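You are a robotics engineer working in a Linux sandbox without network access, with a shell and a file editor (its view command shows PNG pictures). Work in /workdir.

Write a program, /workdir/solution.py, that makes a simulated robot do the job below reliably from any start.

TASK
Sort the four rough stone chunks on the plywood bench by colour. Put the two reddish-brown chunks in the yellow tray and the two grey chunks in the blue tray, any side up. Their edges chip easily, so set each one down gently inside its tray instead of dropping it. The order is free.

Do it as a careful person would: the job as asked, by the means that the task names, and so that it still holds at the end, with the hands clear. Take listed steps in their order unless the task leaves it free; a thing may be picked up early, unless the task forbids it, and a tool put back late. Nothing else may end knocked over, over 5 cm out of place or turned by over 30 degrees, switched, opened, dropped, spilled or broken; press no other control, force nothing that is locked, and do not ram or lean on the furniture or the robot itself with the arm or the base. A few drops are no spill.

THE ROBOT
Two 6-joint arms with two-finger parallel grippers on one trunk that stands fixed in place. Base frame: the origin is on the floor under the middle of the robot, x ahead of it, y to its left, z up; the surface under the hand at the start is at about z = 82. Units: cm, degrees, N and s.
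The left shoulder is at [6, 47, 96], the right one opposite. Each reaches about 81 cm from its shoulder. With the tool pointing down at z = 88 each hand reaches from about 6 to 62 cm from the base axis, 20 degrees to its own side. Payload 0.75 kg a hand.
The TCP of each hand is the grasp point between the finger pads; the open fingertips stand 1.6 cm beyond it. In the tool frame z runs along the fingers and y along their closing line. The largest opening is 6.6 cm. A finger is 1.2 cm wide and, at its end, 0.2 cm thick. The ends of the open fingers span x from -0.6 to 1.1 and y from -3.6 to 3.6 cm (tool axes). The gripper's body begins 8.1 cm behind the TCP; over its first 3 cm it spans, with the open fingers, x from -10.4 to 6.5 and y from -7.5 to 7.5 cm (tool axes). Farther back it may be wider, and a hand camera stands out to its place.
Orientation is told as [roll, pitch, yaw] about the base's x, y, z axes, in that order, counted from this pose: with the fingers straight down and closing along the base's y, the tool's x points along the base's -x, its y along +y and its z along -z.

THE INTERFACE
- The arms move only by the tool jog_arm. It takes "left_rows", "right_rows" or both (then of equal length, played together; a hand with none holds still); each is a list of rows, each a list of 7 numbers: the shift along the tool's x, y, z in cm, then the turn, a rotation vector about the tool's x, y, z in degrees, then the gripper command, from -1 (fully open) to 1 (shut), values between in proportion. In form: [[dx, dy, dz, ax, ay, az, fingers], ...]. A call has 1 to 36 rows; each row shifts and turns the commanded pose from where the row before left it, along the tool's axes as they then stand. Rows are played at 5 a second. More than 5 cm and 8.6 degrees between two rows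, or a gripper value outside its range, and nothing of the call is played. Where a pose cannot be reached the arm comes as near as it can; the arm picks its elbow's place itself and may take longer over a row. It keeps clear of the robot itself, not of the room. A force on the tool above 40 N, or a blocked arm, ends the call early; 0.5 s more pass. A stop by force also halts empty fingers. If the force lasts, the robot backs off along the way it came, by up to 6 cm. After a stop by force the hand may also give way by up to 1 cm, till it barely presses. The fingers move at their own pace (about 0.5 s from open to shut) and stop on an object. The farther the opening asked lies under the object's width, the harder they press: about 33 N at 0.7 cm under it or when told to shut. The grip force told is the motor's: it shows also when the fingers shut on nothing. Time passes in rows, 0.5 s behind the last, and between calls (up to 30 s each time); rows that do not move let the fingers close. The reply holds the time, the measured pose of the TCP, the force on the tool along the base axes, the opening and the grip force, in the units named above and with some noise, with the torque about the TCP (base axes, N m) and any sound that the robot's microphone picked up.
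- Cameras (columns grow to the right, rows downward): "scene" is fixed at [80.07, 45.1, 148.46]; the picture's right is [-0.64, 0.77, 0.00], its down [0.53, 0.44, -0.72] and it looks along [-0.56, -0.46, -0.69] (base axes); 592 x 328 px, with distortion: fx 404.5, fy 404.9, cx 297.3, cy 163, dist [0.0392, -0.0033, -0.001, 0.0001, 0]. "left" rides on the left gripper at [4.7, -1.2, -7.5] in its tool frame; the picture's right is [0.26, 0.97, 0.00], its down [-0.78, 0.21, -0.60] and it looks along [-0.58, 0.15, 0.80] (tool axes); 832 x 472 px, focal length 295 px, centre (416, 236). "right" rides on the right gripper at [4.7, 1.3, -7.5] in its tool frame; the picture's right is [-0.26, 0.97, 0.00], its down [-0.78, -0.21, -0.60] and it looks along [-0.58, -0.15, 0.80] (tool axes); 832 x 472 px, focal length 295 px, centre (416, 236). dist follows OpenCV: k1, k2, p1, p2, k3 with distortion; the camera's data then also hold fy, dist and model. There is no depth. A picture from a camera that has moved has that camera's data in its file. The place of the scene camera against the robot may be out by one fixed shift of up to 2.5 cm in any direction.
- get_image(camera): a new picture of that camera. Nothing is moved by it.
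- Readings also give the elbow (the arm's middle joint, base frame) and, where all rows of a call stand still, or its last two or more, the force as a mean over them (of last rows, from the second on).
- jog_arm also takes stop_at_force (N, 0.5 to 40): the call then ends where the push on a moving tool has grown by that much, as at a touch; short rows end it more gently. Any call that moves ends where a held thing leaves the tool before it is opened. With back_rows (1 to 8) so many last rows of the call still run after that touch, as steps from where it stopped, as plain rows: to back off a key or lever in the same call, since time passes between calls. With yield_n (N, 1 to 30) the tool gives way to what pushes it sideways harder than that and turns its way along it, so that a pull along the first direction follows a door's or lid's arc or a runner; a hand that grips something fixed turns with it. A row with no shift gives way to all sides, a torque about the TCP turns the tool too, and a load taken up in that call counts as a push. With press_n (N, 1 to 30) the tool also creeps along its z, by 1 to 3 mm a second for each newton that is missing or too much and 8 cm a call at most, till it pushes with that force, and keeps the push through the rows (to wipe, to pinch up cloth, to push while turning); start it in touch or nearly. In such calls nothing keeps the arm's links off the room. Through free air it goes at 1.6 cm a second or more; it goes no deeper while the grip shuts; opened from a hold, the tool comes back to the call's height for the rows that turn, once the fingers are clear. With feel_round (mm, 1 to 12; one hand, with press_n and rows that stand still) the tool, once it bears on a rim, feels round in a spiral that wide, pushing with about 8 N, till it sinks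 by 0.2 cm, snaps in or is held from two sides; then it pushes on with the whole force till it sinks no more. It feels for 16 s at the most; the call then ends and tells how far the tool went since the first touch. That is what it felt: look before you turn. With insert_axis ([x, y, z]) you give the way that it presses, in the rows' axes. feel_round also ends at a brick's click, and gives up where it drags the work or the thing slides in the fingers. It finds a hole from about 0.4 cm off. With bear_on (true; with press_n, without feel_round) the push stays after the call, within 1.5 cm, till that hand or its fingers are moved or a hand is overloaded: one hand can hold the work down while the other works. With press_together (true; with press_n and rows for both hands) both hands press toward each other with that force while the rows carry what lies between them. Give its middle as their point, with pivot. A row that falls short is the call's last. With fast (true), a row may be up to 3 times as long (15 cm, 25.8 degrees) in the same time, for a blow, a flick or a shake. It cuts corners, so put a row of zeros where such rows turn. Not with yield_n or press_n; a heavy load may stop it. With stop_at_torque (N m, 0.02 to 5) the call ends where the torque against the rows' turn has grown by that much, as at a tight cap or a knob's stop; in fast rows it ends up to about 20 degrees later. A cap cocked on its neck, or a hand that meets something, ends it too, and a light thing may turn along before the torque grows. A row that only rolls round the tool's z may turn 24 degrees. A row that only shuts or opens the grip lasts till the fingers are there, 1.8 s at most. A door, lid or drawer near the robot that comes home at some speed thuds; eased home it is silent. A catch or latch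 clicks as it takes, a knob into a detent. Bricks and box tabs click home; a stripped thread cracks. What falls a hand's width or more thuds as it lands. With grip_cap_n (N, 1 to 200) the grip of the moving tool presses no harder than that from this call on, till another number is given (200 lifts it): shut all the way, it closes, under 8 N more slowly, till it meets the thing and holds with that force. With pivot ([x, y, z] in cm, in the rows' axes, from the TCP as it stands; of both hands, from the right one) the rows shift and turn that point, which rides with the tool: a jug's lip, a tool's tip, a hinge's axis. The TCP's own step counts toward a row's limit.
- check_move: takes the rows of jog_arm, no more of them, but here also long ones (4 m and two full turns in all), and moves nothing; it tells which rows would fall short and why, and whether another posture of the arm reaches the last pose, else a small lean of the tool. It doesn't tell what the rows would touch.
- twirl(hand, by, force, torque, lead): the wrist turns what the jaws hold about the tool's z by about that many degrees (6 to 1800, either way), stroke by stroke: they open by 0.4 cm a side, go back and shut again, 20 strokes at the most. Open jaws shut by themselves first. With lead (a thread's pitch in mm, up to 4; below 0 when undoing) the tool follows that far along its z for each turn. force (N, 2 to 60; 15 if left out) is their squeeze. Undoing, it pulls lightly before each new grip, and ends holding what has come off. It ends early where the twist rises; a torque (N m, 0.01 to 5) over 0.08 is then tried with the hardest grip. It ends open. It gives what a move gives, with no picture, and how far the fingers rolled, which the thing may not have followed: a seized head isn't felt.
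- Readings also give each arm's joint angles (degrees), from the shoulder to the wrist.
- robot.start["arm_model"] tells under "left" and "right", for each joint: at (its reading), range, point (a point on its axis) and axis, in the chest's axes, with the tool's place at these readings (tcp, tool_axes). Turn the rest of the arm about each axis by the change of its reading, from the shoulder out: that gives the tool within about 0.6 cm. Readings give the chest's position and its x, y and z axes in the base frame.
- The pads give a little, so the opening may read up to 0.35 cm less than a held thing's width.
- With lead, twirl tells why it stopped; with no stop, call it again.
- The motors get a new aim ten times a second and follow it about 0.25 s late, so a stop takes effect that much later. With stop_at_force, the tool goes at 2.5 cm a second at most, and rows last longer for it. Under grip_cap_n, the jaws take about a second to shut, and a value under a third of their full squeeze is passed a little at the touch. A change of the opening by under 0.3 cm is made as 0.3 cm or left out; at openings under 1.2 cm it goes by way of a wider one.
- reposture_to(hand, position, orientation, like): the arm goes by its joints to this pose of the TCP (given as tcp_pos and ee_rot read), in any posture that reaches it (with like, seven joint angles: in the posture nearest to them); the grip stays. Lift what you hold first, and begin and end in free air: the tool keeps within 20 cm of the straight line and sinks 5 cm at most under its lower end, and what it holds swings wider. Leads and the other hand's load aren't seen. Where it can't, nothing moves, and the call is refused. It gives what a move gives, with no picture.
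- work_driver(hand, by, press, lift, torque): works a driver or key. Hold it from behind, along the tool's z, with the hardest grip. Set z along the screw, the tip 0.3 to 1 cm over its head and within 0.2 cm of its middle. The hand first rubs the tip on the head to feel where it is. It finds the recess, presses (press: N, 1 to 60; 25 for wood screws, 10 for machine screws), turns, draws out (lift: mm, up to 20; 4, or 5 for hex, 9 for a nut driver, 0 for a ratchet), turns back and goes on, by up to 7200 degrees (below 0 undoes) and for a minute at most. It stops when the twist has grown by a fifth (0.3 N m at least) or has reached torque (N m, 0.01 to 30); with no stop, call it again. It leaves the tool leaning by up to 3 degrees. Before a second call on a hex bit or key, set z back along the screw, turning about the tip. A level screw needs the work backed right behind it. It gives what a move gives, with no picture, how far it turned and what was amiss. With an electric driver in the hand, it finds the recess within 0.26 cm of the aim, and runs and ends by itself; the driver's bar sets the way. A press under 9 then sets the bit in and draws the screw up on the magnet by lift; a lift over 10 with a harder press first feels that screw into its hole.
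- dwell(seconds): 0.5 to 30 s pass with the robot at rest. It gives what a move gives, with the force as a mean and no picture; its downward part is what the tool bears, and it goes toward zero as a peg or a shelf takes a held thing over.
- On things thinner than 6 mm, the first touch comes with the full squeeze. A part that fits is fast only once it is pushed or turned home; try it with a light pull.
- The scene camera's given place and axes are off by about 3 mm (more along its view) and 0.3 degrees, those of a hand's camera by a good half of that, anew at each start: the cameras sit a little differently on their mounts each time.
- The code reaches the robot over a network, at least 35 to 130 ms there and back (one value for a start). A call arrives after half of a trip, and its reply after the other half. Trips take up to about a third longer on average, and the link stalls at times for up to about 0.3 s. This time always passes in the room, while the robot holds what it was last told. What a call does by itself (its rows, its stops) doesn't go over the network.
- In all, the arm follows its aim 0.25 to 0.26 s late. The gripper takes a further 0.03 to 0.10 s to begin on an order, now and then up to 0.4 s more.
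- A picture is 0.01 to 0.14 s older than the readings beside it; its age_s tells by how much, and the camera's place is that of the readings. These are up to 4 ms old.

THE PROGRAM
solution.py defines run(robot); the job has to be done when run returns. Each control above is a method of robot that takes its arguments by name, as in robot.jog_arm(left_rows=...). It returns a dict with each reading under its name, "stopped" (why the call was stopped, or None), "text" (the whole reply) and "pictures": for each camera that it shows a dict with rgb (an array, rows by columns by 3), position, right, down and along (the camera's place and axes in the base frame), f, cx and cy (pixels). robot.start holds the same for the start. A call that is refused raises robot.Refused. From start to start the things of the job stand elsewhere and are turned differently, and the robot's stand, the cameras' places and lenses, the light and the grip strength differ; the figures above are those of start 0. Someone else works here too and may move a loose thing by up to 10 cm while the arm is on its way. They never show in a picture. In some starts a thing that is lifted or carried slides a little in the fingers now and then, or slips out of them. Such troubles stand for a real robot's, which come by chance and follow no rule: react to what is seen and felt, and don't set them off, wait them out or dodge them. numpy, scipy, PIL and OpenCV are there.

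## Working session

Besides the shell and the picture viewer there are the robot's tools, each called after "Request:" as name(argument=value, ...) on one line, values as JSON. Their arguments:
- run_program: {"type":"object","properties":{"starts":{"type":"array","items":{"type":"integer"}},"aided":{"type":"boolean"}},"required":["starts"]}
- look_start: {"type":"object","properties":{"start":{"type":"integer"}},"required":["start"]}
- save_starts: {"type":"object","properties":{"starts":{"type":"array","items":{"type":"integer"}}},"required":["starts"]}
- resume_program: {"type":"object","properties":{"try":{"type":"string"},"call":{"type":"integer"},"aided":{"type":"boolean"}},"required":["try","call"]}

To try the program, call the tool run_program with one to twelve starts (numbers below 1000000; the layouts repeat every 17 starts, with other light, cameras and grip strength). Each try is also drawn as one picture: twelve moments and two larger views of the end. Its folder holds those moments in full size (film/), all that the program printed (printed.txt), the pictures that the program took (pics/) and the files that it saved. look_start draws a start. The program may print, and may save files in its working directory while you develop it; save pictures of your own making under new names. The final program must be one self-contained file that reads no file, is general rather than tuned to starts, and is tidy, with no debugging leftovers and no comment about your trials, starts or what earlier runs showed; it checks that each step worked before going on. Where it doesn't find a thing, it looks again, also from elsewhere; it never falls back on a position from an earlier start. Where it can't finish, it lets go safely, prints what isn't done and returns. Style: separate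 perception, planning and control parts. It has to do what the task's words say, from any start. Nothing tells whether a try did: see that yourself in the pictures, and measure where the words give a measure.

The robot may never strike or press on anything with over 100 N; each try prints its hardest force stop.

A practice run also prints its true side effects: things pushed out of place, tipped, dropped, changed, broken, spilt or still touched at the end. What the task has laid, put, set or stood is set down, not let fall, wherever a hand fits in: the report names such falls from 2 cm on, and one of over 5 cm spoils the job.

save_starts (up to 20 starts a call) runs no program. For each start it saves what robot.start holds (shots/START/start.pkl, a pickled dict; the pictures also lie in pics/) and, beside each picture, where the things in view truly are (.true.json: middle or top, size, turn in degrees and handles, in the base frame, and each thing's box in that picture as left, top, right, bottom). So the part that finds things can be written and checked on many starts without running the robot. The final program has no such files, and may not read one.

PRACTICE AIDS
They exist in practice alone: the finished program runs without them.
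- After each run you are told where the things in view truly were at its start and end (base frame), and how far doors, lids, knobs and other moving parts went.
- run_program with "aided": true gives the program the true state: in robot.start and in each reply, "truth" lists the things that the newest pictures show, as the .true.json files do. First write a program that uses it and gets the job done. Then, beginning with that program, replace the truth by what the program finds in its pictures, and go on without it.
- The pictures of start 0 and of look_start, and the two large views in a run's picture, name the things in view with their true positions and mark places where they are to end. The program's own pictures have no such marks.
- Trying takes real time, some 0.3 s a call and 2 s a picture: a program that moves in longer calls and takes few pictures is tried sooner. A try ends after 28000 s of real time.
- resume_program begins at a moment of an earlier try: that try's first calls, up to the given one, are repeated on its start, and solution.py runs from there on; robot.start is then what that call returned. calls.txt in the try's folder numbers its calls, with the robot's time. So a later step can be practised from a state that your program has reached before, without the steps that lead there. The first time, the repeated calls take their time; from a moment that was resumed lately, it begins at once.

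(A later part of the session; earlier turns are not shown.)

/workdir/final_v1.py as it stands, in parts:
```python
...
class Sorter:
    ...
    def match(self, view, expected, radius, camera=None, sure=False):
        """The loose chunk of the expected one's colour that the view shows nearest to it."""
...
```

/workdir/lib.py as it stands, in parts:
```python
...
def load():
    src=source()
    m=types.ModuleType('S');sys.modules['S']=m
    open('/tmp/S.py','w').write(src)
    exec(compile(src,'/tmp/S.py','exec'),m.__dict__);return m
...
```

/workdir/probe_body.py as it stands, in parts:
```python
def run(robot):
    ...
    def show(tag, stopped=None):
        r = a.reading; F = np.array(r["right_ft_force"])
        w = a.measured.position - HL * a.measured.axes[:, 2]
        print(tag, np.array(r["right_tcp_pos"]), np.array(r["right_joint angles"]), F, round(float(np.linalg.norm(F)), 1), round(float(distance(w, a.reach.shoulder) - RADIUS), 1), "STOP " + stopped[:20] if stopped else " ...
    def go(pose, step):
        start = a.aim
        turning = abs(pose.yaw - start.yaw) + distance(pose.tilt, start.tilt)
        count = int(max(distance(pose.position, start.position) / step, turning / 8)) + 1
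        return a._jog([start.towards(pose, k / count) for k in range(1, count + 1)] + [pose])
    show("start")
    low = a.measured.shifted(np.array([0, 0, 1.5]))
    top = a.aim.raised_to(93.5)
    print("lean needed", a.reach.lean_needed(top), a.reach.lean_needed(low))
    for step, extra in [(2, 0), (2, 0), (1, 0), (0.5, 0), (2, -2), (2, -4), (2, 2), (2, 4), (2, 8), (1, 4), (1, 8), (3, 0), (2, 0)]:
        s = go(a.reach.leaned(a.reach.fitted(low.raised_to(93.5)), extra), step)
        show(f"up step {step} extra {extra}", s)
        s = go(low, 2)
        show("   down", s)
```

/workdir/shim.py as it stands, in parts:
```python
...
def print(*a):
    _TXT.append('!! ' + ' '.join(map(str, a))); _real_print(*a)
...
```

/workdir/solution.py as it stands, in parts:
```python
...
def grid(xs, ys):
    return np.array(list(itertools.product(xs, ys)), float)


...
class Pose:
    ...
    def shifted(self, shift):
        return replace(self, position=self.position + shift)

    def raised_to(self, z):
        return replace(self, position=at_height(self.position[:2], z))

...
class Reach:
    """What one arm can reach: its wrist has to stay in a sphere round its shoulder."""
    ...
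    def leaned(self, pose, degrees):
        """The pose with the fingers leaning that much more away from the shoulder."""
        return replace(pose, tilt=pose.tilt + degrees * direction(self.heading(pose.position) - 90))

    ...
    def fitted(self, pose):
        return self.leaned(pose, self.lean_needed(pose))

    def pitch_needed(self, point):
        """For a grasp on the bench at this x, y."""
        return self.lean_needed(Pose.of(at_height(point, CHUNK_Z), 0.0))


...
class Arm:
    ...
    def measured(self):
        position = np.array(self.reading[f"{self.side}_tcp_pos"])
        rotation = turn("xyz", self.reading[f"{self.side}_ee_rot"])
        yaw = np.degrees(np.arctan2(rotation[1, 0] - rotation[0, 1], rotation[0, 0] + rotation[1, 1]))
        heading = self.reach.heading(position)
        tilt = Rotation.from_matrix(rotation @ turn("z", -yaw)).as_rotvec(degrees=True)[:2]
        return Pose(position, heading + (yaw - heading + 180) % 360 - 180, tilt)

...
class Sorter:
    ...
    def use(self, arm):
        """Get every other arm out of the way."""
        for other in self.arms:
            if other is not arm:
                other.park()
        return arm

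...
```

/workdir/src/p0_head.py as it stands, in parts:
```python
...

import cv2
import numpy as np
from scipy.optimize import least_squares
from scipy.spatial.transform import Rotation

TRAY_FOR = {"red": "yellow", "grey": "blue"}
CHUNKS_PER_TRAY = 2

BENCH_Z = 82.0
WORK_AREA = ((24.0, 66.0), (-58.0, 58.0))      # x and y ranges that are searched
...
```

Request:
resume_program(try="019_start1207", call=163)

```text
start 1207: the program ran to its end; ended at 213 s after 26 calls; force stops 10, the hardest at 40 N; side effects: rock is still touched; picture: runs/023_start1207/film.png
truly, at the start (base frame, cm): rock sample middle [33.5, 15.9, 83.5], turned 84.0 degrees; parts tray middle [35.7, 28.1, 84.0], turned -89.0 degrees; rock sample middle [35.6, 7.5, 83.5], turned -73.0 degrees; parts tray middle [45.8, -8.1, 84.0], turned -92.0 degrees; rock sample middle [48.8, 28.3, 83.5], turned -149.0 degrees; rock sample middle [47.2, 5.9, 83.5], turned 68.0 degrees; red servo horn middle [56.0, 44.6, 86.3], turned to 50.0 degrees (shut -80.0, open 80.0); blue servo horn middle [55.4, 36.5, 86.3], turned to -40.0 degrees (shut -80.0, open 80.0); servo middle [55.7, 38.0, 83.8], turned -86.0 degrees; servo middle [55.7, 46.0, 83.8], turned -96.0 degrees; battery cell middle [55.7, -12.0, 85.2], turned -70.0 degrees; circuit board middle [55.9, 20.0, 82.8], turned -92.0 degrees; servo tester dial middle [70.0, 29.0, 88.2], turned to 0.0 degrees (shut 0.0, open 120.0); circuit board middle [55.9, 0.0, 82.8], turned -89.0 degrees; circuit board middle [55.9, 10.0, 82.8], turned -90.0 degrees; battery cell middle [55.7, -30.0, 85.2], turned -70.0 degrees
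truly, at the end (base frame, cm): rock sample middle [36.1, 31.2, 83.9], turned 87.0 degrees; parts tray middle [35.9, 27.9, 84.0], turned -89.0 degrees; rock sample middle [36.4, -0.8, 83.5], turned -73.0 degrees; parts tray middle [45.8, -8.1, 84.0], turned -92.0 degrees; rock sample middle [36.1, 24.9, 83.9], turned 132.0 degrees; rock sample middle [36.1, 9.4, 85.1], turned 70.0 degrees; circuit board middle [55.9, 10.0, 82.8], turned -90.0 degrees; circuit board middle [55.9, 0.0, 82.8], turned -89.0 degrees; circuit board middle [55.9, 20.0, 82.8], turned -92.0 degrees; battery cell middle [55.7, -12.0, 85.2], turned -70.0 degrees; blue servo horn middle [55.4, 36.5, 86.3], turned to -40.0 degrees (shut -80.0, open 80.0); red servo horn middle [56.0, 44.6, 86.3], turned to 50.0 degrees (shut -80.0, open 80.0); servo middle [55.7, 46.0, 83.8], turned -96.0 degrees; servo middle [55.7, 38.0, 83.8], turned -86.0 degrees; board programmer safety lid middle [71.3, 9.8, 87.6], turned to -0.0 degrees (shut 0.0, open 100.0); board programmer firmware dial middle [74.2, -0.6, 87.2], turned to 0.0 degrees (shut 0.0, open 120.0)
truly, parts that move: red servo horn turns from -80 (shut) to 80 (open) degrees: 50 at the start, 50 to 50 on the way, 50 at the end; blue servo horn turns from -80 (shut) to 80 (open) degrees: -40 at the start, -40 to -40 on the way, -40 at the end; servo tester dial turns from 0 (shut) to 120 (open) degrees: 0 at the start, 0 to 0 on the way, 0 at the end; cell tester contact arm turns from 0 (shut) to 110 (open) degrees: 110 at the start, 110 to 110 on the way, 110 at the end; board programmer flash key slides from 0 (shut) to 3 (open) mm: -0 at the start, -0 to -0 on the way, -0 at the end; cell tester test key slides from 0 (shut) to 3 (open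) mm: -0 at the start, -0 to -0 on the way, -0 at the end; board programmer firmware dial turns from 0 (shut) to 120 (open) degrees: 0 at the start, 0 to 0 on the way, 0 at the end; board programmer safety lid turns from 0 (shut) to 100 (open) degrees: -0 at the start, -0 to -0 on the way, -0 at the end
6.5  0.  36.  -3.1 72.3 -3.7] [-16.5 -31.3  -4.3] 35.6 -0.0 STOP stopped in row 4 (ri
   down [35.8  9.3 85.4] [63.  58.8  0.  34.5 -2.8 72.2 -3.8] [-16.9 -31.3  -2.4] 35.7 0.2 
up step 1 extra 0 [35.7  9.1 86.2] [63.  57.5  0.  35.7 -2.9 72.2 -3.8] [-16.  -31.3  -3.4] 35.3 0.0 STOP stopped in row 5 (ri
   down [35.9  9.5 85.5] [63.  59.5  0.  33.1 -2.9 72.9 -3.8] [-17.1 -33.   -2.3] 37.2 0.3 
up step 0.5 extra 0 [35.8  9.2 85.2] [63.  59.1  0.  34.1 -3.  72.9 -3.8] [-14.4 -28.1  -4.5] 31.9 0.2 STOP stopped in row 7 (ri
   down [36.   9.5 85.9] [63.  59.2  0.  32.9 -3.1 73.1 -3.9] [-3.  -6.5  1.3] 7.3 0.3 
up step 2 extra -2 [35.8  9.2 90.8] [63.  54.8  0.  32.4 -3.1 76.4 -3.8] [  0.1  -1.5 -10.3] 10.4 0.4 
   down [35.9  9.5 86.5] [63.  58.1  0.  34.  -3.  72.4 -3.8] [-2.6 -3.7  3.2] 5.5 0.2 
up step 2 extra -4 [36.   9.4 93. ] [63.  59.5  0.  18.8 -3.  85.4 -4.3] [-1.1 -2.9 -2.7] 4.1 1.3 
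   down [35.9  9.4 86.1] [63.  58.2  0.  34.4 -3.1 72.2 -3.7] [4.1 9.1 4.3] 10.9 0.2 
up step 2 extra 2 [35.8  9.1 86.1] [63.  56.2  0.  38.4 -3.2 70.1 -3.3] [-15.8 -31.   -3.5] 35.0 -0.3 STOP stopped in row 3 (ri
   down [35.9  9.4 85.5] [63.  59.5  0.  33.  -3.1 73.1 -3.4] [-16.6 -33.3  -2.5] 37.3 0.3 
up step 2 extra 4 [35.7  9.1 85.2] [63.  57.2  0.  38.2 -3.  69.8 -3.7] [-16.2 -31.4  -2. ] 35.4 -0.3 STOP stopped in row 3 (ri
   down [35.9  9.4 85.5] [63.  59.1  0.  33.9 -3.  72.3 -3.8] [-16.1 -32.6  -2.7] 36.5 0.2 
up step 2 extra 8 [35.8  9.2 91. ] [63.  44.1  0.  54.6 -3.7 55.1 -2.6] [16.  28.6 -0.5] 32.8 -2.9 
   down [35.9  9.4 85.5] [63.  59.   0.  33.9 -3.  72.3 -3.5] [-15.2 -28.9  -2.7] 32.8 0.2 
up step 1 extra 4 [35.7  9.1 85.1] [63.  57.4  0.  38.  -3.1 69.8 -3.4] [-16.4 -31.4  -2.8] 35.5 -0.2 STOP stopped in row 4 (ri
   down [35.9  9.4 85.4] [63.  59.1  0.  33.9 -3.1 72.3 -3.4] [-16.8 -32.4  -2.9] 36.6 0.2 
up step 1 extra 8 [35.7  9.  84.8] [63.  57.   0.  39.3 -3.3 68.6 -3.1] [-14.8 -30.5  -1.2] 33.9 -0.4 STOP stopped in row 4 (ri
   down [35.9  9.5 85.5] [63.  59.4  0.  33.2 -3.  72.7 -3.8] [-16.5 -33.8  -2.9] 37.7 0.3 
up step 3 extra 0 [35.8  9.4 86.6] [63.  57.9  0.  34.1 -3.  72.9 -3.8] [-16.6 -31.8  -5.4] 36.3 0.2 STOP stopped in row 3 (ri
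   down [35.8  9.4 85.8] [63.  58.7  0.  34.1 -3.  72.5 -3.8] [ -6.9 -14.7   2. ] 16.4 0.2 
up step 2 extra 0 [35.7  9.1 86.2] [63.  57.7  0.  35.3 -3.  72.6 -3.9] [-16.2 -32.2  -3. ] 36.2 0.1 STOP stopped in row 4 (ri
   down [35.8  9.3 85.5] [63.  58.9  0.  34.2 -3.  72.4 -3.5] [ -4.2 -10.5   1.5] 11.4 0.2
```

```bash
cd /workdir && cp final_v1.py solution.py && cat > t_force3.py <<'E'
import pickle, glob, numpy as np, collections
from scipy.optimize import least_squares
np.set_printoptions(precision=1,suppress=True,linewidth=200)
rows=[]
for f in sorted(glob.glob('runs/*/log.pkl')):
    d=pickle.load(open(f,'rb'))
    if len(d)!=2: continue
    st,log=d; prev=st
    for n,name,k,r in log:
        if name!='jog_arm': continue
        for h in ('left','right'):
            if h+'_rows' in k and not r['stopped'] and r[h+'_tcp_pos'][2]>86:
                F=np.array(r[h+'_ft_force']); q=np.array(r[h+'_joint angles']); dq=q-np.array(prev[h+'_joint angles'])
                p=np.array(r[h+'_tcp_pos'])[:2]-[6,47 if h=='left' else -47]; p/=np.linalg.norm(p)
                rows.append((q[3],F[:2]@p,np.linalg.norm(F),int(f.split('start')[1].split('/')[0]),h=='left',r[h+'_gripper_force']>10, r[h+'_tcp_pos'][2]))
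        prev=r
a=np.array(rows,float)
import matplotlib; matplotlib.use('Agg'); import matplotlib.pyplot as plt
plt.figure(figsize=(11,6)); plt.scatter(a[:,0],np.sign(a[:,1])*a[:,2],c=a[:,5],s=6,cmap='coolwarm'); plt.grid(); plt.xlim(15,100); plt.xlabel('elbow'); plt.savefig('v_force.png')
E
python3 t_force3.py; cat > t_relay.py <<'E'
import sys,pickle,json,numpy as np,final_v1 as S
for margin in (1.4,2.0,2.4,2.9,3.4):
    out=[];tr=[];near=[]
    for s in range(17):
        st=pickle.load(open(f'shots/{s}/start.pkl','rb'))
        R={h:S.Reach(st['arm_model'][h],np.array(st['chest position'])) for h in ('left','right')}
        for r in R.values(): r.radius+=1.4-margin
        import glob
        T=json.load(open(glob.glob(f'shots/{s}/**/*scene.true.json',recursive=True)[0]))
        T=T if isinstance(T,list) else T.get('things',T)
        if margin==1.4 and s==0: print(T[0])
        rocks=[t for t in T if 'rock' in t['name']]; trays=[t for t in T if 'tray' in t['name']]
        if len(rocks)<4 or len(trays)<2: print('skip',s); continue
        for i,t in enumerate(rocks):
            p=np.array(t['middle'][:2]); out.append(R['left' if i%2==0 else 'right'].pitch_needed(p)); near.append(min(r.pitch_needed(p) for r in R.values()))
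        for t,h in zip(trays,R): 
            c=np.array(t['middle'][:2]); u=c-R[h].shoulder[:2]; tr.append(R[h].pitch_needed(c+4*u/np.linalg.norm(u)))
    out=np.array(out); print(margin,'relays',(out>21).sum(),'of',len(out),'mean direct pitch',out[out<=21].mean().round(1),'nearest max',max(near),'tray pitches',sorted(tr)[-4:])
E
python3 t_relay.py
```

```text
{'name': 'rock sample', 'centre': [33.5, 15.9, 83.5], 'size': [5.6, 4.3, 3.1], 'yaw': 84.0, 'tilt': 0, 'foot_top_z': [82.0, 85.1], 'box': [317, 203, 339, 225]}Traceback (most recent call last):
  File "/workdir/t_force3.py", line 18, in <module>
    import matplotlib; matplotlib.use('Agg'); import matplotlib.pyplot as plt
    ^^^^^^^^^^^^^^^^^
ModuleNotFoundError: No module named 'matplotlib'
Traceback (most recent call last):
  File "/workdir/t_relay.py", line 15, in <module>
    p=np.array(t['middle'][:2]); out.append(R['left' if i%2==0 else 'right'].pitch_needed(p)); near.append(min(r.pitch_needed(p) for r in R.values()))
               ~^^^^^^^^^^
KeyError: 'middle'
```

View /workdir/v_force.png

```text
The path /workdir/v_force.png does not exist. Please provide a valid path.
```

```bash
cd /workdir && sed -i "s/t\['middle'\]/t['centre']/g; /print(T\[0\])/d" t_relay.py && python3 t_relay.py; python3 - <<'E'
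s=open('/workdir/t_force3.py').read().split('import matplotlib')[0]
s+='''
import cv2
im=np.full((640,1100,3),255,np.uint8)
X=lambda q:int((q-15)*12); Y=lambda f:int(320-f*7)
for q in range(20,105,10): cv2.line(im,(X(q),0),(X(q),640),(220,220,220)); cv2.putText(im,str(q),(X(q),635),0,.4,(0,0,0))
for f in range(-40,41,10): cv2.line(im,(0,Y(f)),(1100,Y(f)),(220,220,220)); cv2.putText(im,str(f),(0,Y(f)),0,.4,(0,0,0))
for r in a: cv2.circle(im,(X(r[0]),Y(np.sign(r[1])*r[2])),2,(0,0,255) if r[5] else (255,0,0),-1)
cv2.imwrite('v_force.png',im)
'''
open('/workdir/t_force3.py','w').write(s)
E
python3 t_force3.py
```

```text
1.4 relays 5 of 68 mean direct pitch 2.0 nearest max 25 tray pitches [0, 0, 0, 3]
2.0 relays 5 of 68 mean direct pitch 2.4 nearest max 27 tray pitches [0, 0, 0, 5]
2.4 relays 7 of 68 mean direct pitch 2.1 nearest max 28 tray pitches [0, 0, 0, 6]
2.9 relays 8 of 68 mean direct pitch 2.2 nearest max 30 tray pitches [0, 0, 0, 8]
3.4 relays 8 of 68 mean direct pitch 2.7 nearest max 31 tray pitches [0, 1, 2, 9]
```

View /workdir/v_force.png

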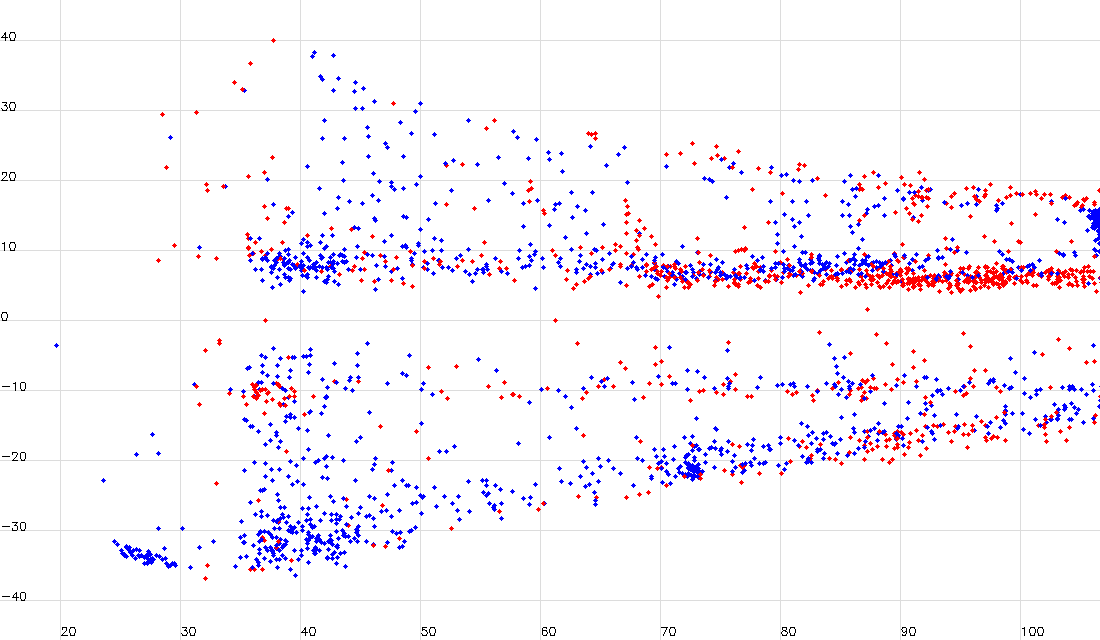

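```bash
cd /workdir && python3 - <<'E'
b=open('probe_body.py').read()
b=b[:b.index('    low = a.measured')]+'''    low = a.reach.fitted(a.measured.shifted(np.array([0, 0, 1.5])))
    for _ in range(4):
        s = go(a.reach.leaned(low.raised_to(92), 12), 3.5); show("escape", s)
        if not s: break
    go(low, 2)
    for step, extra in [(2, 0), (2, 0), (1, 0), (0.5, 0), (2, 1), (2, 2), (2, 4), (1, 4), (1, 8), (3, 0), (3, 10)]:
        s = go(a.reach.leaned(a.reach.fitted(low.raised_to(93.5)), extra), step)
        show(f"up {step} {extra}", s)
        s = go(low, 2)
        if s or step == 1: show("   down", s)
'''
open('solution.py','w').write(open('final_v1.py').read()+"\nRADIUS=57.68\nHL=19.97\n"+b)
E
```

```text
(no output)
```

Request:
resume_program(try="019_start1207", call=163)

```text
start 1207: the program ran to its end; ended at 223 s after 24 calls; force stops 0; side effects: rock is still touched; picture: runs/024_start1207/film.png
truly, at the start (base frame, cm): rock sample middle [33.5, 15.9, 83.5], turned 84.0 degrees; parts tray middle [35.7, 28.1, 84.0], turned -89.0 degrees; rock sample middle [35.6, 7.5, 83.5], turned -73.0 degrees; parts tray middle [45.8, -8.1, 84.0], turned -92.0 degrees; rock sample middle [48.8, 28.3, 83.5], turned -149.0 degrees; rock sample middle [47.2, 5.9, 83.5], turned 68.0 degrees; red servo horn middle [56.0, 44.6, 86.3], turned to 50.0 degrees (shut -80.0, open 80.0); blue servo horn middle [55.4, 36.5, 86.3], turned to -40.0 degrees (shut -80.0, open 80.0); servo middle [55.7, 38.0, 83.8], turned -86.0 degrees; servo middle [55.7, 46.0, 83.8], turned -96.0 degrees; battery cell middle [55.7, -12.0, 85.2], turned -70.0 degrees; circuit board middle [55.9, 20.0, 82.8], turned -92.0 degrees; servo tester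 dial middle [70.0, 29.0, 88.2], turned to 0.0 degrees (shut 0.0, open 120.0); circuit board middle [55.9, 0.0, 82.8], turned -89.0 degrees; circuit board middle [55.9, 10.0, 82.8], turned -90.0 degrees; battery cell middle [55.7, -30.0, 85.2], turned -70.0 degrees
truly, at the end (base frame, cm): rock sample middle [36.1, 31.2, 83.9], turned 87.0 degrees; parts tray middle [35.9, 27.9, 84.0], turned -89.0 degrees; rock sample middle [36.4, -0.8, 83.5], turned -73.0 degrees; parts tray middle [45.8, -8.1, 84.0], turned -92.0 degrees; rock sample middle [36.1, 24.9, 83.9], turned 132.0 degrees; rock sample middle [36.2, 9.4, 85.0], turned 70.0 degrees; circuit board middle [55.9, 10.0, 82.8], turned -90.0 degrees; circuit board middle [55.9, 0.0, 82.8], turned -89.0 degrees; circuit board middle [55.9, 20.0, 82.8], turned -92.0 degrees; battery cell middle [55.7, -12.0, 85.2], turned -70.0 degrees; blue servo horn middle [55.4, 36.5, 86.3], turned to -40.0 degrees (shut -80.0, open 80.0); red servo horn middle [56.0, 44.6, 86.3], turned to 50.0 degrees (shut -80.0, open 80.0); servo middle [55.7, 46.0, 83.8], turned -96.0 degrees; servo middle [55.7, 38.0, 83.8], turned -86.0 degrees; board programmer flash key middle [69.2, -2.5, 86.5], slid to -0.0 (shut 0.0, open 0.3); board programmer safety lid middle [71.3, 9.8, 87.6], turned to -0.0 degrees (shut 0.0, open 100.0)
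truly, parts that move: red servo horn turns from -80 (shut) to 80 (open) degrees: 50 at the start, 50 to 50 on the way, 50 at the end; blue servo horn turns from -80 (shut) to 80 (open) degrees: -40 at the start, -40 to -40 on the way, -40 at the end; servo tester dial turns from 0 (shut) to 120 (open) degrees: 0 at the start, 0 to 0 on the way, 0 at the end; board programmer flash key slides from 0 (shut) to 3 (open) mm: -0 at the start, -0 to -0 on the way, -0 at the end; board programmer safety lid turns from 0 (shut) to 100 (open) degrees: -0 at the start, -0 to -0 on the way, -0 at the end
['stopped', 'text', 'time_s', 'left_tcp_pos', 'left_ee_rot', 'left_ft_force', 'left_mean force', 'left_torque', 'left_finger_gap', 'left_gripper_force', 'left_joint angles', 'left_elbow', 'right_tcp_pos', 'right_ee_rot', 'right_ft_force', 'right_mean force', 'right_torque', 'right_finger_gap', 'right_gripper_force', 'right_joint angles', 'right_elbow', "right joints allow a turn about the tool's z of", 'chest position', 'chest axes', 'pictures', 'arm_model']
start [35.9  9.4 84.1] [63.  59.8  0.  35.2 -3.1 70.4 -3.4] [ -9.  -18.2   0.2] 20.3 1.6 
escape [35.8  9.2 89.3] [63.  42.3  0.  62.5 -4.5 45.  -1.7] [13.5 26.9 -3.3] 30.3 -3.1 
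up 2 0 [35.8  9.2 90.3] [63.1 47.5  0.  48.3 -3.6 62.  -3. ] [ 5.8 11.8 -7.3] 15.0 -0.3 
up 2 0 [35.7  9.  90.2] [63.1 47.6  0.  48.4 -3.6 62.3 -2.7] [ -0.5  -1.2 -10.3] 10.4 -0.2 
up 1 0 [35.8  9.2 90.2] [63.1 48.3  0.  47.1 -3.6 62.9 -2.9] [ -0.1  -1.2 -10.3] 10.4 -0.1 
   down [35.8  9.5 85.8] [63.1 51.6  0.  49.  -3.4 58.3 -2.9] [1.3 3.7 4.1] 5.7 -0.4 
up 0.5 0 [35.7  9.2 90.2] [63.1 47.9  0.  47.8 -3.3 62.5 -2.9] [-1.8 -2.5 -9.7] 10.2 -0.2 
up 2 1 [35.8  9.2 90.6] [63.1 46.8  0.  49.4 -3.6 60.7 -2.9] [12.8 25.6 -3.1] 28.8 -0.5 
up 2 2 [35.8  9.4 90.7] [63.1 46.   0.  51.2 -3.7 58.3 -2.7] [12.2 25.9 -4.5] 29.0 -0.7 
up 2 4 [35.8  9.2 90.5] [63.1 44.1  0.  55.4 -3.9 54.3 -2.5] [15.7 29.  -1.2] 33.0 -1.6 
up 1 4 [35.7  9.2 90.7] [63.1 44.1  0.  55.1 -3.8 54.5 -2.5] [15.3 29.5 -0.8] 33.2 -1.5 
   down [35.7  9.4 85.4] [63.1 51.8  0.  49.5 -3.4 58.2 -2.7] [-13.8 -26.9  -0.5] 30.2 -0.4 
up 1 8 [35.7  9.2 90.7] [63.1 41.4  0.  61.4 -4.3 47.1 -2. ] [15.4 27.7 -1.3] 31.7 -2.8 
   down [35.8  9.4 85.4] [63.1 51.7  0.  49.5 -3.7 58.1 -2.4] [-14.5 -28.   -1.2] 31.6 -0.4 
up 3 0 [35.6  9.  90.4] [63.1 47.   0.  49.2 -3.6 61.8 -3. ] [-1.  -1.9 -8.7] 9.0 -0.4 
up 3 10 [35.8  9.3 90.8] [63.1 40.4  0.  63.7 -4.7 43.8 -1.4] [13.4 26.5 -3.1] 29.9 -3.3
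```

```bash
cd /workdir && cp final_v1.py solution.py; ls runs/019_start4648/pics | grep png | tr '\n' ' '; python3 - <<'E'
import glob,json
for f in sorted(glob.glob('/workdir/runs/019_start4648/pics/*.json')):
    d=json.load(open(f)); print(f.split('/')[-1][:-5],[round(x) for x in d['position']],end='; ')
E
```

```text
000_left.png 000_right.png 000_scene.png 004_scene.png 006_right.png 010_left.png 014_right.png 017_right.png 019_right.png 023_right.png 025_right.png 027_right.png 043_left.png 046_left.png 048_left.png 059_left.png 065_left.png 067_left.png 069_left.png 088_left.png 093_left.png 095_left.png 097_left.png 100_left.png 111_left.png 116_left.png 118_left.png 136_left.png 141_left.png 145_right.png 147_right.png 149_right.png 160_right.png 165_right.png 167_right.png 170_right.png 186_right.png 191_right.png 193_right.png 195_right.png 197_right.png 199_right.png 211_right.png 216_right.png 218_right.png 220_right.png 238_right.png 243_right.png 246_left.png 000_left [27, 14, 110]; 000_right [29, -10, 108]; 000_scene [70, -36, 161]; 004_scene [70, -36, 161]; 006_right [31, -26, 108]; 010_left [34, 38, 108]; 014_right [41, -13, 106]; 017_right [41, -6, 104]; 019_right [42, -5, 97]; 023_right [31, -5, 104]; 025_right [30, -1, 104]; 027_right [30, 1, 97]; 043_left [29, 17, 106]; 046_left [31, 8, 104]; 048_left [32, 8, 98]; 059_left [33, 8, 92]; 065_left [33, 37, 103]; 067_left [33, 36, 99]; 069_left [38, 31, 99]; 088_left [38, 31, 92]; 093_left [34, 37, 107]; 095_left [35, 22, 106]; 097_left [37, 18, 104]; 100_left [37, 17, 97]; 111_left [38, 17, 92]; 116_left [33, 37, 104]; 118_left [34, 37, 99]; 136_left [35, 36, 92]; 141_left [33, 37, 107]; 145_right [37, -6, 105]; 147_right [34, 3, 102]; 149_right [37, 3, 95]; 160_right [39, 2, 89]; 165_right [22, -24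, 101]; 167_right [25, -24, 96]; 170_right [36, -28, 96]; 186_right [37, -28, 90]; 191_right [30, -24, 107]; 193_right [39, -12, 106]; 195_right [29, -4, 106]; 197_right [29, 1, 104]; 199_right [29, 2, 97]; 211_right [30, 2, 91]; 216_right [29, -23, 104]; 218_right [30, -23, 99]; 220_right [32, -27, 99]; 238_right [33, -27, 91]; 243_right [30, -24, 107]; 246_left [33, 37, 108]; 
```

View /workdir/runs/019_start4648/film.png

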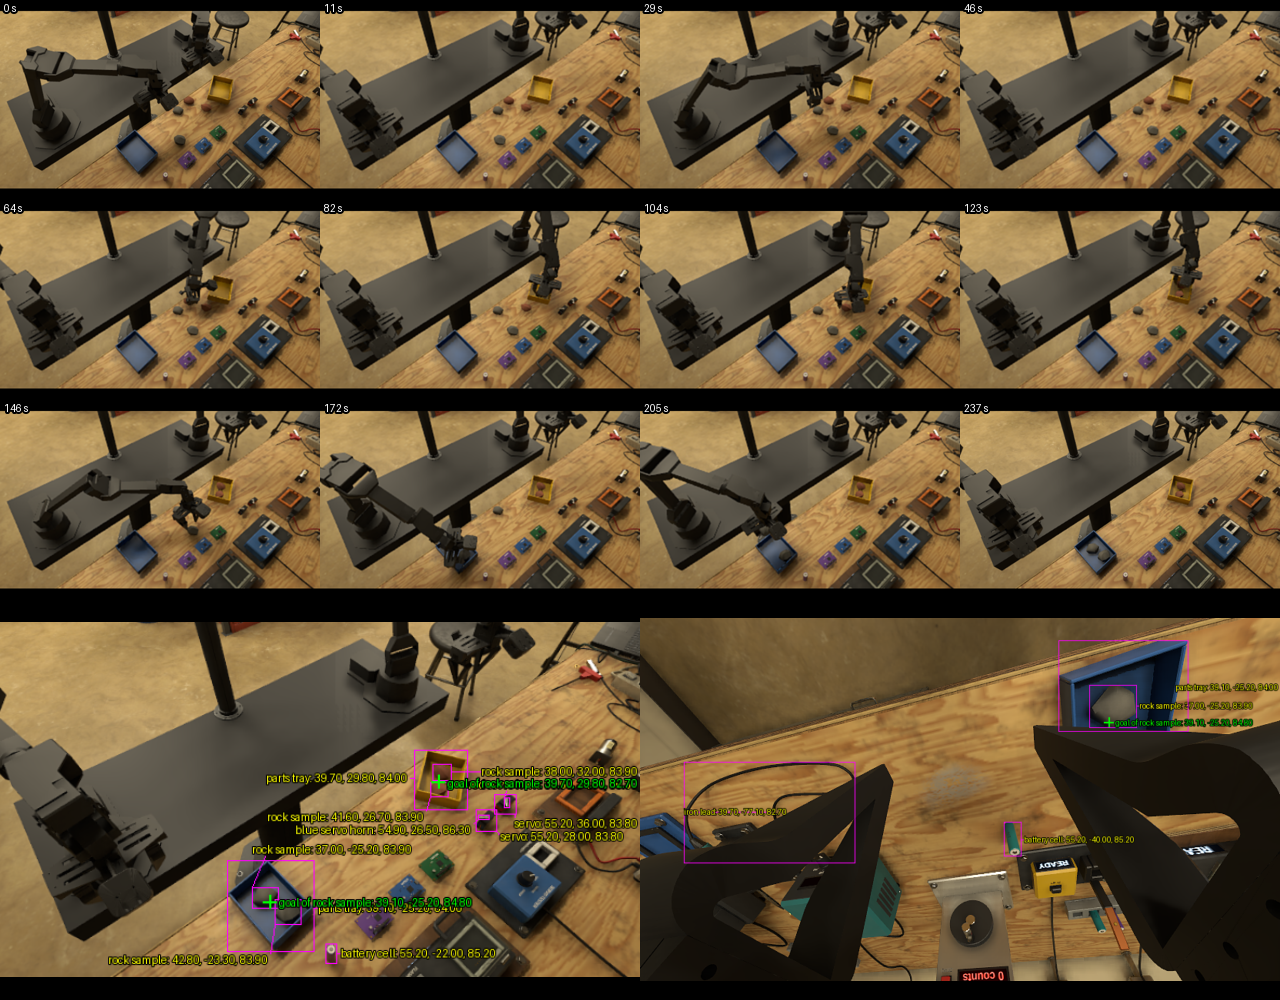

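```bash
cd /workdir && sed -n 18,42p runs/019_start4648/calls.txt | tr '\n' ';'; cat > solution.py <<'E'
def run(robot):
    print([l for l in robot.start["text"].split("\n") if l.startswith("right")])
    robot.get_image(camera="right")
E
```

```text
18 28.7 s get_image;19 30.4 s jog_arm;20 30.6 s get_image;21 32.1 s jog_arm;22 32.2 s get_image;23 33.5 s jog_arm;24 34.3 s jog_arm;25 35.2 s jog_arm;26 36.0 s jog_arm;27 36.8 s jog_arm;28 37.8 s jog_arm;29 38.7 s jog_arm;30 39.5 s jog_arm;31 40.3 s jog_arm;32 42.1 s jog_arm;33 46.3 s jog_arm;34 49.1 s jog_arm;35 49.2 s get_image;36 53.3 s jog_arm;37 53.4 s get_image;38 55.0 s jog_arm;39 55.1 s get_image;40 56.2 s jog_arm;41 57.0 s jog_arm;42 57.8 s jog_arm;
```

Request:
resume_program(try="019_start4648", call=30)

```text
start 4648: the program ran to its end; ended at 40 s after 1 calls; force stops 0; side effects: none; picture: runs/025_start4648/film.png
truly, at the start (base frame, cm): rock sample middle [42.5, 15.6, 83.5], turned 33.0 degrees; parts tray middle [39.6, 29.8, 84.0], turned 122.0 degrees; rock sample middle [34.8, 3.6, 83.5], turned -140.0 degrees; parts tray middle [39.2, -24.6, 84.0], turned 5.0 degrees; rock sample middle [34.0, 11.9, 83.5], turned -132.0 degrees; rock sample middle [47.0, -6.6, 83.5], turned -136.0 degrees; circuit board middle [55.4, -10.0, 82.8], turned -89.0 degrees; battery cell middle [55.2, -22.0, 85.2], turned -70.0 degrees; circuit board middle [55.4, 0.0, 82.8], turned -90.0 degrees; blue servo horn middle [54.9, 26.5, 86.3], turned to -40.0 degrees (shut -80.0, open 80.0); circuit board middle [55.4, 10.0, 82.8], turned -92.0 degrees; servo middle [55.2, 28.0, 83.8], turned -86.0 degrees; red servo horn middle [55.5, 34.6, 86.3], turned to 50.0 degrees (shut -80.0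, open 80.0); servo middle [55.2, 36.0, 83.8], turned -96.0 degrees; board programmer flash key middle [69.2, -12.5, 86.5], slid to -0.0 (shut 0.0, open 0.3); battery cell middle [55.2, -40.0, 85.2], turned -70.0 degrees
truly, at the end (base frame, cm): rock sample middle [42.5, 15.6, 83.5], turned 33.0 degrees; parts tray middle [39.6, 29.8, 84.0], turned 122.0 degrees; rock sample middle [34.8, 3.6, 83.5], turned -140.0 degrees; parts tray middle [39.2, -24.6, 84.0], turned 5.0 degrees; rock sample middle [34.0, 11.9, 83.5], turned -132.0 degrees; rock sample middle [47.4, 1.3, 83.5], turned -134.0 degrees; circuit board middle [55.4, 0.0, 82.8], turned -90.0 degrees; circuit board middle [55.4, 10.0, 82.8], turned -92.0 degrees; circuit board middle [55.4, -10.0, 82.8], turned -89.0 degrees; blue servo horn middle [54.9, 26.5, 86.3], turned to -40.0 degrees (shut -80.0, open 80.0); servo middle [55.2, 28.0, 83.8], turned -86.0 degrees; battery cell middle [55.2, -22.0, 85.2], turned -70.0 degrees; red servo horn middle [55.5, 34.6, 86.3], turned to 50.0 degrees (shut -80.0, open 80.0); servo middle [55.2, 36.0, 83.8], turned -96.0 degrees; board programmer safety lid middle [71.3, -0.2, 87.6], turned to -0.0 degrees (shut 0.0, open 100.0); board programmer flash key middle [69.2, -12.5, 86.5], slid to -0.0 (shut 0.0, open 0.3)
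truly, parts that move: blue servo horn turns from -80 (shut) to 80 (open) degrees: -40 at the start, -40 to -40 on the way, -40 at the end; red servo horn turns from -80 (shut) to 80 (open) degrees: 50 at the start, 50 to 50 on the way, 50 at the end; board programmer flash key slides from 0 (shut) to 3 (open) mm: -0 at the start, -0 to -0 on the way, -0 at the end; cell tester contact arm turns from 0 (shut) to 110 (open) degrees: 110 at the start, 110 to 110 on the way, 110 at the end; cell tester test key slides from 0 (shut) to 3 (open) mm: -0 at the start, -0 to -0 on the way, -0 at the end; servo tester dial turns from 0 (shut) to 120 (open) degrees: 0 at the start, 0 to 0 on the way, 0 at the end; board programmer safety lid turns from 0 (shut) to 100 (open) degrees: -0 at the start, -0 to -0 on the way, -0 at the end; board programmer firmware dial turns from 0 (shut) to 120 (open) degrees: 0 at the start, 0 to 0 on the way, 0 at the end
['right_tcp_pos: [34.4, 3.97, 85.43]', 'right_ee_rot: [1.3, -5.9, 55.0]', 'right_ft_force: [3.7, 5.2, 4.7]', 'right_torque: [-0.38, 0.32, -0.02]', 'right_finger_gap: 6.6', 'right_gripper_force: 0.1', 'right_joint angles: [60.6, 50.0, 0.0, 50.5, 0.8, 73.6, 5.3]', 'right_elbow: [19.19, -23.7, 110.71]', "right joints allow a turn about the tool's z of: [170.0, -180.0]"]
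```

```bash
cd /workdir && cp final_v1.py solution.py; python3 -c "
from PIL import Image
import glob
r=sorted(glob.glob('runs/025_start4648/pics/*right.png'))[-1]
im=Image.new('RGB',(832*2,472*2))
for i,f in enumerate(['runs/019_start4648/pics/025_right.png','runs/019_start4648/pics/027_right.png',r,'runs/019_start4648/pics/211_right.png']): im.paste(Image.open(f),((i%2)*832,(i//2)*472))
im.resize((1248,708)).save('v_4648.png')"
```

```text
(no output)
```

View /workdir/v_4648.png

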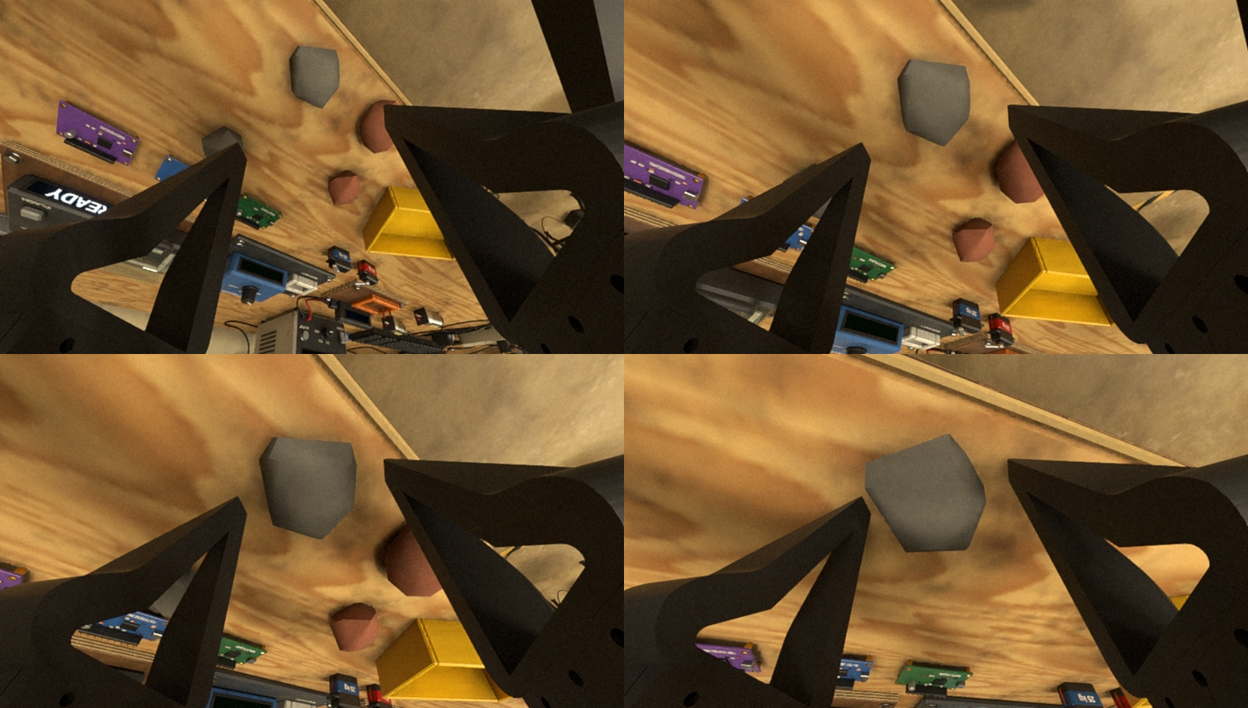

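```bash
cd /workdir && cat > solution.py <<'E'
def run(robot):
    r = robot.start
    z = r["right_tcp_pos"][2]
    print(r["right_tcp_pos"], r["right_joint angles"], r["right_ft_force"])
    for k in range(12):
        step = min(max((z - 83.7 - 0.5) / 2, 0.25), 1.0) if k < 5 else 0.25
        r = robot.jog_arm(right_rows=[[0, 0, step, 0, 0, 0, -1]])
        print(round(step, 2), round((z - r["right_tcp_pos"][2]) / step, 2), r["right_tcp_pos"], r["right_joint angles"], r["right_ft_force"])
        z = r["right_tcp_pos"][2]
E
cat desc.py | head -40
```

```text
import re,sys
for d in sys.argv[1:]:
    L=open(f'/workdir/runs/{d}/trace.txt').read().split('\n'); out=[]
    for i,l in enumerate(L):
        if l.startswith('>> feel_down'):
            z0=float(re.search(r'<\[(.*?)\]',l).group(1).split()[2]); tilt=re.search(r'\] -?\d+ \[(.*?)\]',l).group(1).split(); tilt=(float(tilt[0])**2+float(tilt[1])**2)**.5
            rows=[]
            for m in L[i+1:]:
                g=re.match(r'\s+(\d+) t\S+ (\w) n\d+ \[(.*?)\].*lag \[(.*?)\] F \[(.*?)\] gap (\S+) (\S+)',m)
                if not g: break
                rows.append((int(g[1]),g[2],[float(x) for x in g[3].split(',')],[float(x) for x in g[4].split()],[float(x) for x in g[5].split(',')],float(g[7])))
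            if not rows: continue
            hi=[r[4][2] for r in rows if r[2][2]>z0+1.0]
            out.append(f"{'set' if rows[0][5]>5 else 'pick'}{rows[0][0]}{rows[0][1]} p{tilt:.0f} dz{rows[-1][2][2]-z0:+.1f} F{max(r[4][2] for r in rows):.0f}/{max(hi or [0]):.0f} xy{(rows[-1][3][0]**2+rows[-1][3][1]**2)**.5:.1f}")
    print(d,' | '.join(out))
```

Request:
resume_program(try="019_start4648", call=23)

```text
start 4648: the program ran to its end; ended at 43 s after 12 calls; force stops 0; side effects: none; picture: runs/026_start4648/film.png
truly, at the start (base frame, cm): rock sample middle [42.5, 15.6, 83.5], turned 33.0 degrees; parts tray middle [39.6, 29.8, 84.0], turned 122.0 degrees; rock sample middle [34.8, 3.6, 83.5], turned -140.0 degrees; parts tray middle [39.2, -24.6, 84.0], turned 5.0 degrees; rock sample middle [34.0, 11.9, 83.5], turned -132.0 degrees; rock sample middle [47.0, -6.6, 83.5], turned -136.0 degrees; circuit board middle [55.4, -10.0, 82.8], turned -89.0 degrees; battery cell middle [55.2, -22.0, 85.2], turned -70.0 degrees; circuit board middle [55.4, 0.0, 82.8], turned -90.0 degrees; blue servo horn middle [54.9, 26.5, 86.3], turned to -40.0 degrees (shut -80.0, open 80.0); circuit board middle [55.4, 10.0, 82.8], turned -92.0 degrees; servo middle [55.2, 28.0, 83.8], turned -86.0 degrees; red servo horn middle [55.5, 34.6, 86.3], turned to 50.0 degrees (shut -80.0, open 80.0); servo middle [55.2, 36.0, 83.8], turned -96.0 degrees; board programmer flash key middle [69.2, -12.5, 86.5], slid to -0.0 (shut 0.0, open 0.3); battery cell middle [55.2, -40.0, 85.2], turned -70.0 degrees
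truly, at the end (base frame, cm): rock sample middle [42.5, 15.6, 83.5], turned 33.0 degrees; parts tray middle [39.6, 29.8, 84.0], turned 122.0 degrees; rock sample middle [34.8, 3.6, 83.5], turned -140.0 degrees; parts tray middle [39.2, -24.6, 84.0], turned 5.0 degrees; rock sample middle [34.0, 11.9, 83.5], turned -132.0 degrees; rock sample middle [47.4, 1.3, 83.5], turned -134.0 degrees; circuit board middle [55.4, 0.0, 82.8], turned -90.0 degrees; circuit board middle [55.4, 10.0, 82.8], turned -92.0 degrees; circuit board middle [55.4, -10.0, 82.8], turned -89.0 degrees; blue servo horn middle [54.9, 26.5, 86.3], turned to -40.0 degrees (shut -80.0, open 80.0); servo middle [55.2, 28.0, 83.8], turned -86.0 degrees; red servo horn middle [55.5, 34.6, 86.3], turned to 50.0 degrees (shut -80.0, open 80.0); battery cell middle [55.2, -22.0, 85.2], turned -70.0 degrees; servo middle [55.2, 36.0, 83.8], turned -96.0 degrees; board programmer safety lid middle [71.3, -0.2, 87.6], turned to -0.0 degrees (shut 0.0, open 100.0); board programmer flash key middle [69.2, -12.5, 86.5], slid to -0.0 (shut 0.0, open 0.3)
truly, parts that move: blue servo horn turns from -80 (shut) to 80 (open) degrees: -40 at the start, -40 to -40 on the way, -40 at the end; red servo horn turns from -80 (shut) to 80 (open) degrees: 50 at the start, 50 to 50 on the way, 50 at the end; board programmer flash key slides from 0 (shut) to 3 (open) mm: -0 at the start, -0 to -0 on the way, -0 at the end; cell tester contact arm turns from 0 (shut) to 110 (open) degrees: 110 at the start, 110 to 110 on the way, 110 at the end; cell tester test key slides from 0 (shut) to 3 (open) mm: -0 at the start, -0 to -0 on the way, -0 at the end; servo tester dial turns from 0 (shut) to 120 (open) degrees: 0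 at the start, 0 to 0 on the way, 0 at the end; board programmer safety lid turns from 0 (shut) to 100 (open) degrees: -0 at the start, -0 to -0 on the way, -0 at the end; board programmer firmware dial turns from 0 (shut) to 120 (open) degrees: 0 at the start, 0 to 0 on the way, 0 at the end
[34.15, 3.53, 87.32] [60.6, 50.2, 0.0, 46.2, 0.8, 80.2, 5.3] [18.7, 32.3, -0.2]
1.0 0.38 [34.22, 3.64, 86.94] [60.6, 49.9, 0.0, 47.5, 0.8, 78.5, 5.3] [15.2, 26.6, 1.3]
1.0 0.41 [34.28, 3.72, 86.53] [60.6, 49.9, 0.0, 48.4, 0.8, 77.1, 5.3] [11.8, 22.1, 2.8]
1.0 0.36 [34.34, 3.86, 86.17] [60.6, 49.9, 0.0, 49.1, 0.8, 75.8, 5.3] [9.1, 15.8, 3.6]
0.98 0.3 [34.45, 4.05, 85.87] [60.6, 50.0, 0.0, 49.6, 0.8, 74.5, 5.3] [4.7, 9.9, 5.6]
0.84 0.73 [34.51, 4.12, 85.26] [60.6, 50.5, 0.0, 49.8, 0.8, 73.7, 5.3] [-0.7, -2.5, 4.5]
0.25 1.48 [34.52, 4.18, 84.89] [60.6, 50.9, 0.0, 49.8, 0.8, 73.4, 5.3] [-1.0, -1.2, 4.5]
0.25 1.24 [34.51, 4.16, 84.58] [60.6, 51.2, 0.0, 49.8, 0.8, 73.2, 5.3] [-3.4, -6.2, 4.4]
0.25 0.8 [34.55, 4.21, 84.38] [60.6, 51.4, 0.0, 49.8, 0.8, 72.9, 5.3] [-1.8, -2.8, 4.5]
0.25 0.72 [34.59, 4.29, 84.2] [60.6, 51.5, 0.0, 49.9, 0.8, 72.6, 5.3] [1.3, 1.1, 4.8]
0.25 0.64 [34.6, 4.3, 84.04] [60.6, 51.6, 0.0, 50.1, 0.8, 72.1, 5.3] [2.6, 5.2, 5.7]
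0.25 0.16 [34.6, 4.3, 84.0] [60.6, 51.6, 0.0, 50.1, 0.8, 72.1, 5.3] [0.6, -1.4, 10.3]
0.25 0.0 [34.6, 4.32, 84.0] [60.6, 51.6, 0.0, 50.1, 0.8, 72.1, 5.2] [0.6, 1.9, 12.0]
```

```bash
cd /workdir && cp final_v1.py solution.py && cat > t_desc.py <<'E'
import re,glob,sys,numpy as np
np.set_printoptions(precision=2,suppress=True,linewidth=200)
D=[]
for f in sorted(glob.glob('runs/*/trace.txt')):
    if int(f.split('/')[1][:3])<int(sys.argv[1]): continue
    L=open(f).read().split('\n')
    for i,l in enumerate(L):
        if l.startswith('>> feel_down'):
            z0=float(re.search(r'<\[(.*?)\]',l).group(1).split()[2]); rows=[]; touched=False
            for m in L[i+1:]:
                g=re.match(r'\s+(\d+) t\S+ (\w) n\d+ \[(.*?)\].*lag \[(.*?)\] F \[(.*?)\] gap (\S+) (\S+)',m)
                if not g: touched='-> True' in m; break
                rows.append([float(g[3].split(',')[2])-z0,float(g[4].split()[2]),float(g[5].split(',')[2]),float(g[7])])
            if len(rows)<4: continue
            a=np.array(rows); a=a[:-1] if touched else a
            aim=a[:,0]-a[:,1]; share=np.r_[1,np.diff(a[:,0])/np.minimum(np.diff(aim),-1e-3)]
            D.append((f.split('/')[1],a[0,3]>5,touched,np.c_[a[:,:3],share]))
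for held in (False,True):
    S=[d for d in D if d[1]==held]
    print('held',held,len(S),'touched',sum(d[2] for d in S))
    free=[d[3][1:][d[3][1:,0]>d[3][-1,0]+0.35] for d in S]
    print(' free max lag',np.percentile([f[:,1].max() for f in free if len(f)],[50,90,97,100]))
    print(' free max Fz',np.percentile([f[:,2].max() for f in free if len(f)],[50,90,97,100]))
    T=[d for d in S if d[2]]
    print(' touch dz',np.percentile([d[3][-1,0] for d in T],[0,3,10,50,90,97,100]))
    print(' touch Fz',np.percentile([d[3][-1,2] for d in T],[0,3,10,50,90,100]))
    print(' touch lag',np.percentile([d[3][-1,1] for d in T],[0,3,10,50,90,100]))
    print(' touch dFz',np.percentile([d[3][-1,2]-np.median(d[3][-6:-2,2]) for d in T],[0,3,10,50,90,100]))
    print(' last share',np.percentile([d[3][-1,3] for d in T],[0,50,90,97,100]))
    n=0
    for d in S:
        a=d[3]; fol=np.maximum.accumulate(np.r_[0,a[1:,3]]>0.6)
        st=(a[:,3]<0.35)&fol&(a[:,0]>a[-1,0]+0.35)
        if st.any(): n+=1; print('  free stall',d[0],a[st].round(2).tolist())
E
python3 t_desc.py 10
```

```text
held False 120 touched 3
 free max lag [0.78 1.01 1.16 1.24]
 free max Fz [ 6.25  7.1   7.49 10.7 ]
 touch dz [0.54 0.7  1.08 3.24 3.33 3.34 3.35]
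 touch Fz [ 8.9   9.38 10.5  16.9  19.14 19.7 ]
 touch lag [0.79 0.86 1.03 2.   2.51 2.64]
 touch dFz [ 6.2   6.6   7.54 12.9  15.94 16.7 ]
 last share [0.   0.04 0.1  0.12 0.12]
  free stall 010_start5 [[0.98, 1.07, 5.7, 0.19]]
  free stall 011_start10 [[1.72, 0.7, 5.1, 0.28]]
  free stall 011_start10 [[0.79, 1.0, 5.5, 0.32]]
  free stall 011_start9 [[3.07, 0.47, 6.1, 0.33]]
  free stall 013_start21 [[1.06, 0.3, 3.0, -0.0], [0.99, 0.48, 4.5, 0.28]]
  free stall 013_start31 [[1.05, 0.76, 5.2, 0.14]]
  free stall 014_start38 [[3.92, 0.32, 4.5, 0.29]]
held True 107 touched 107
 free max lag [0.65 0.85 1.02 1.08]
 free max Fz [5.8  6.5  6.78 7.  ]
 touch dz [-0.46 -0.25 -0.14 -0.01  0.22  0.67  4.98]
 touch Fz [ 3.9   9.09 10.3  14.5  18.58 25.4 ]
 touch lag [0.32 0.72 0.87 1.07 1.32 1.8 ]
 touch dFz [ 1.7   4.46  5.29  9.4  12.9  18.95]
 last share [-0.08  0.08  0.24  0.28  0.32]
  free stall 011_start10 [[3.93, 0.32, 3.5, 0.27]]
  free stall 011_start6 [[5.34, 0.43, 5.0, 0.28]]
  free stall 013_start31 [[4.53, -0.2, 1.2, 0.31], [4.5, 0.02, 2.2, 0.12]]
```

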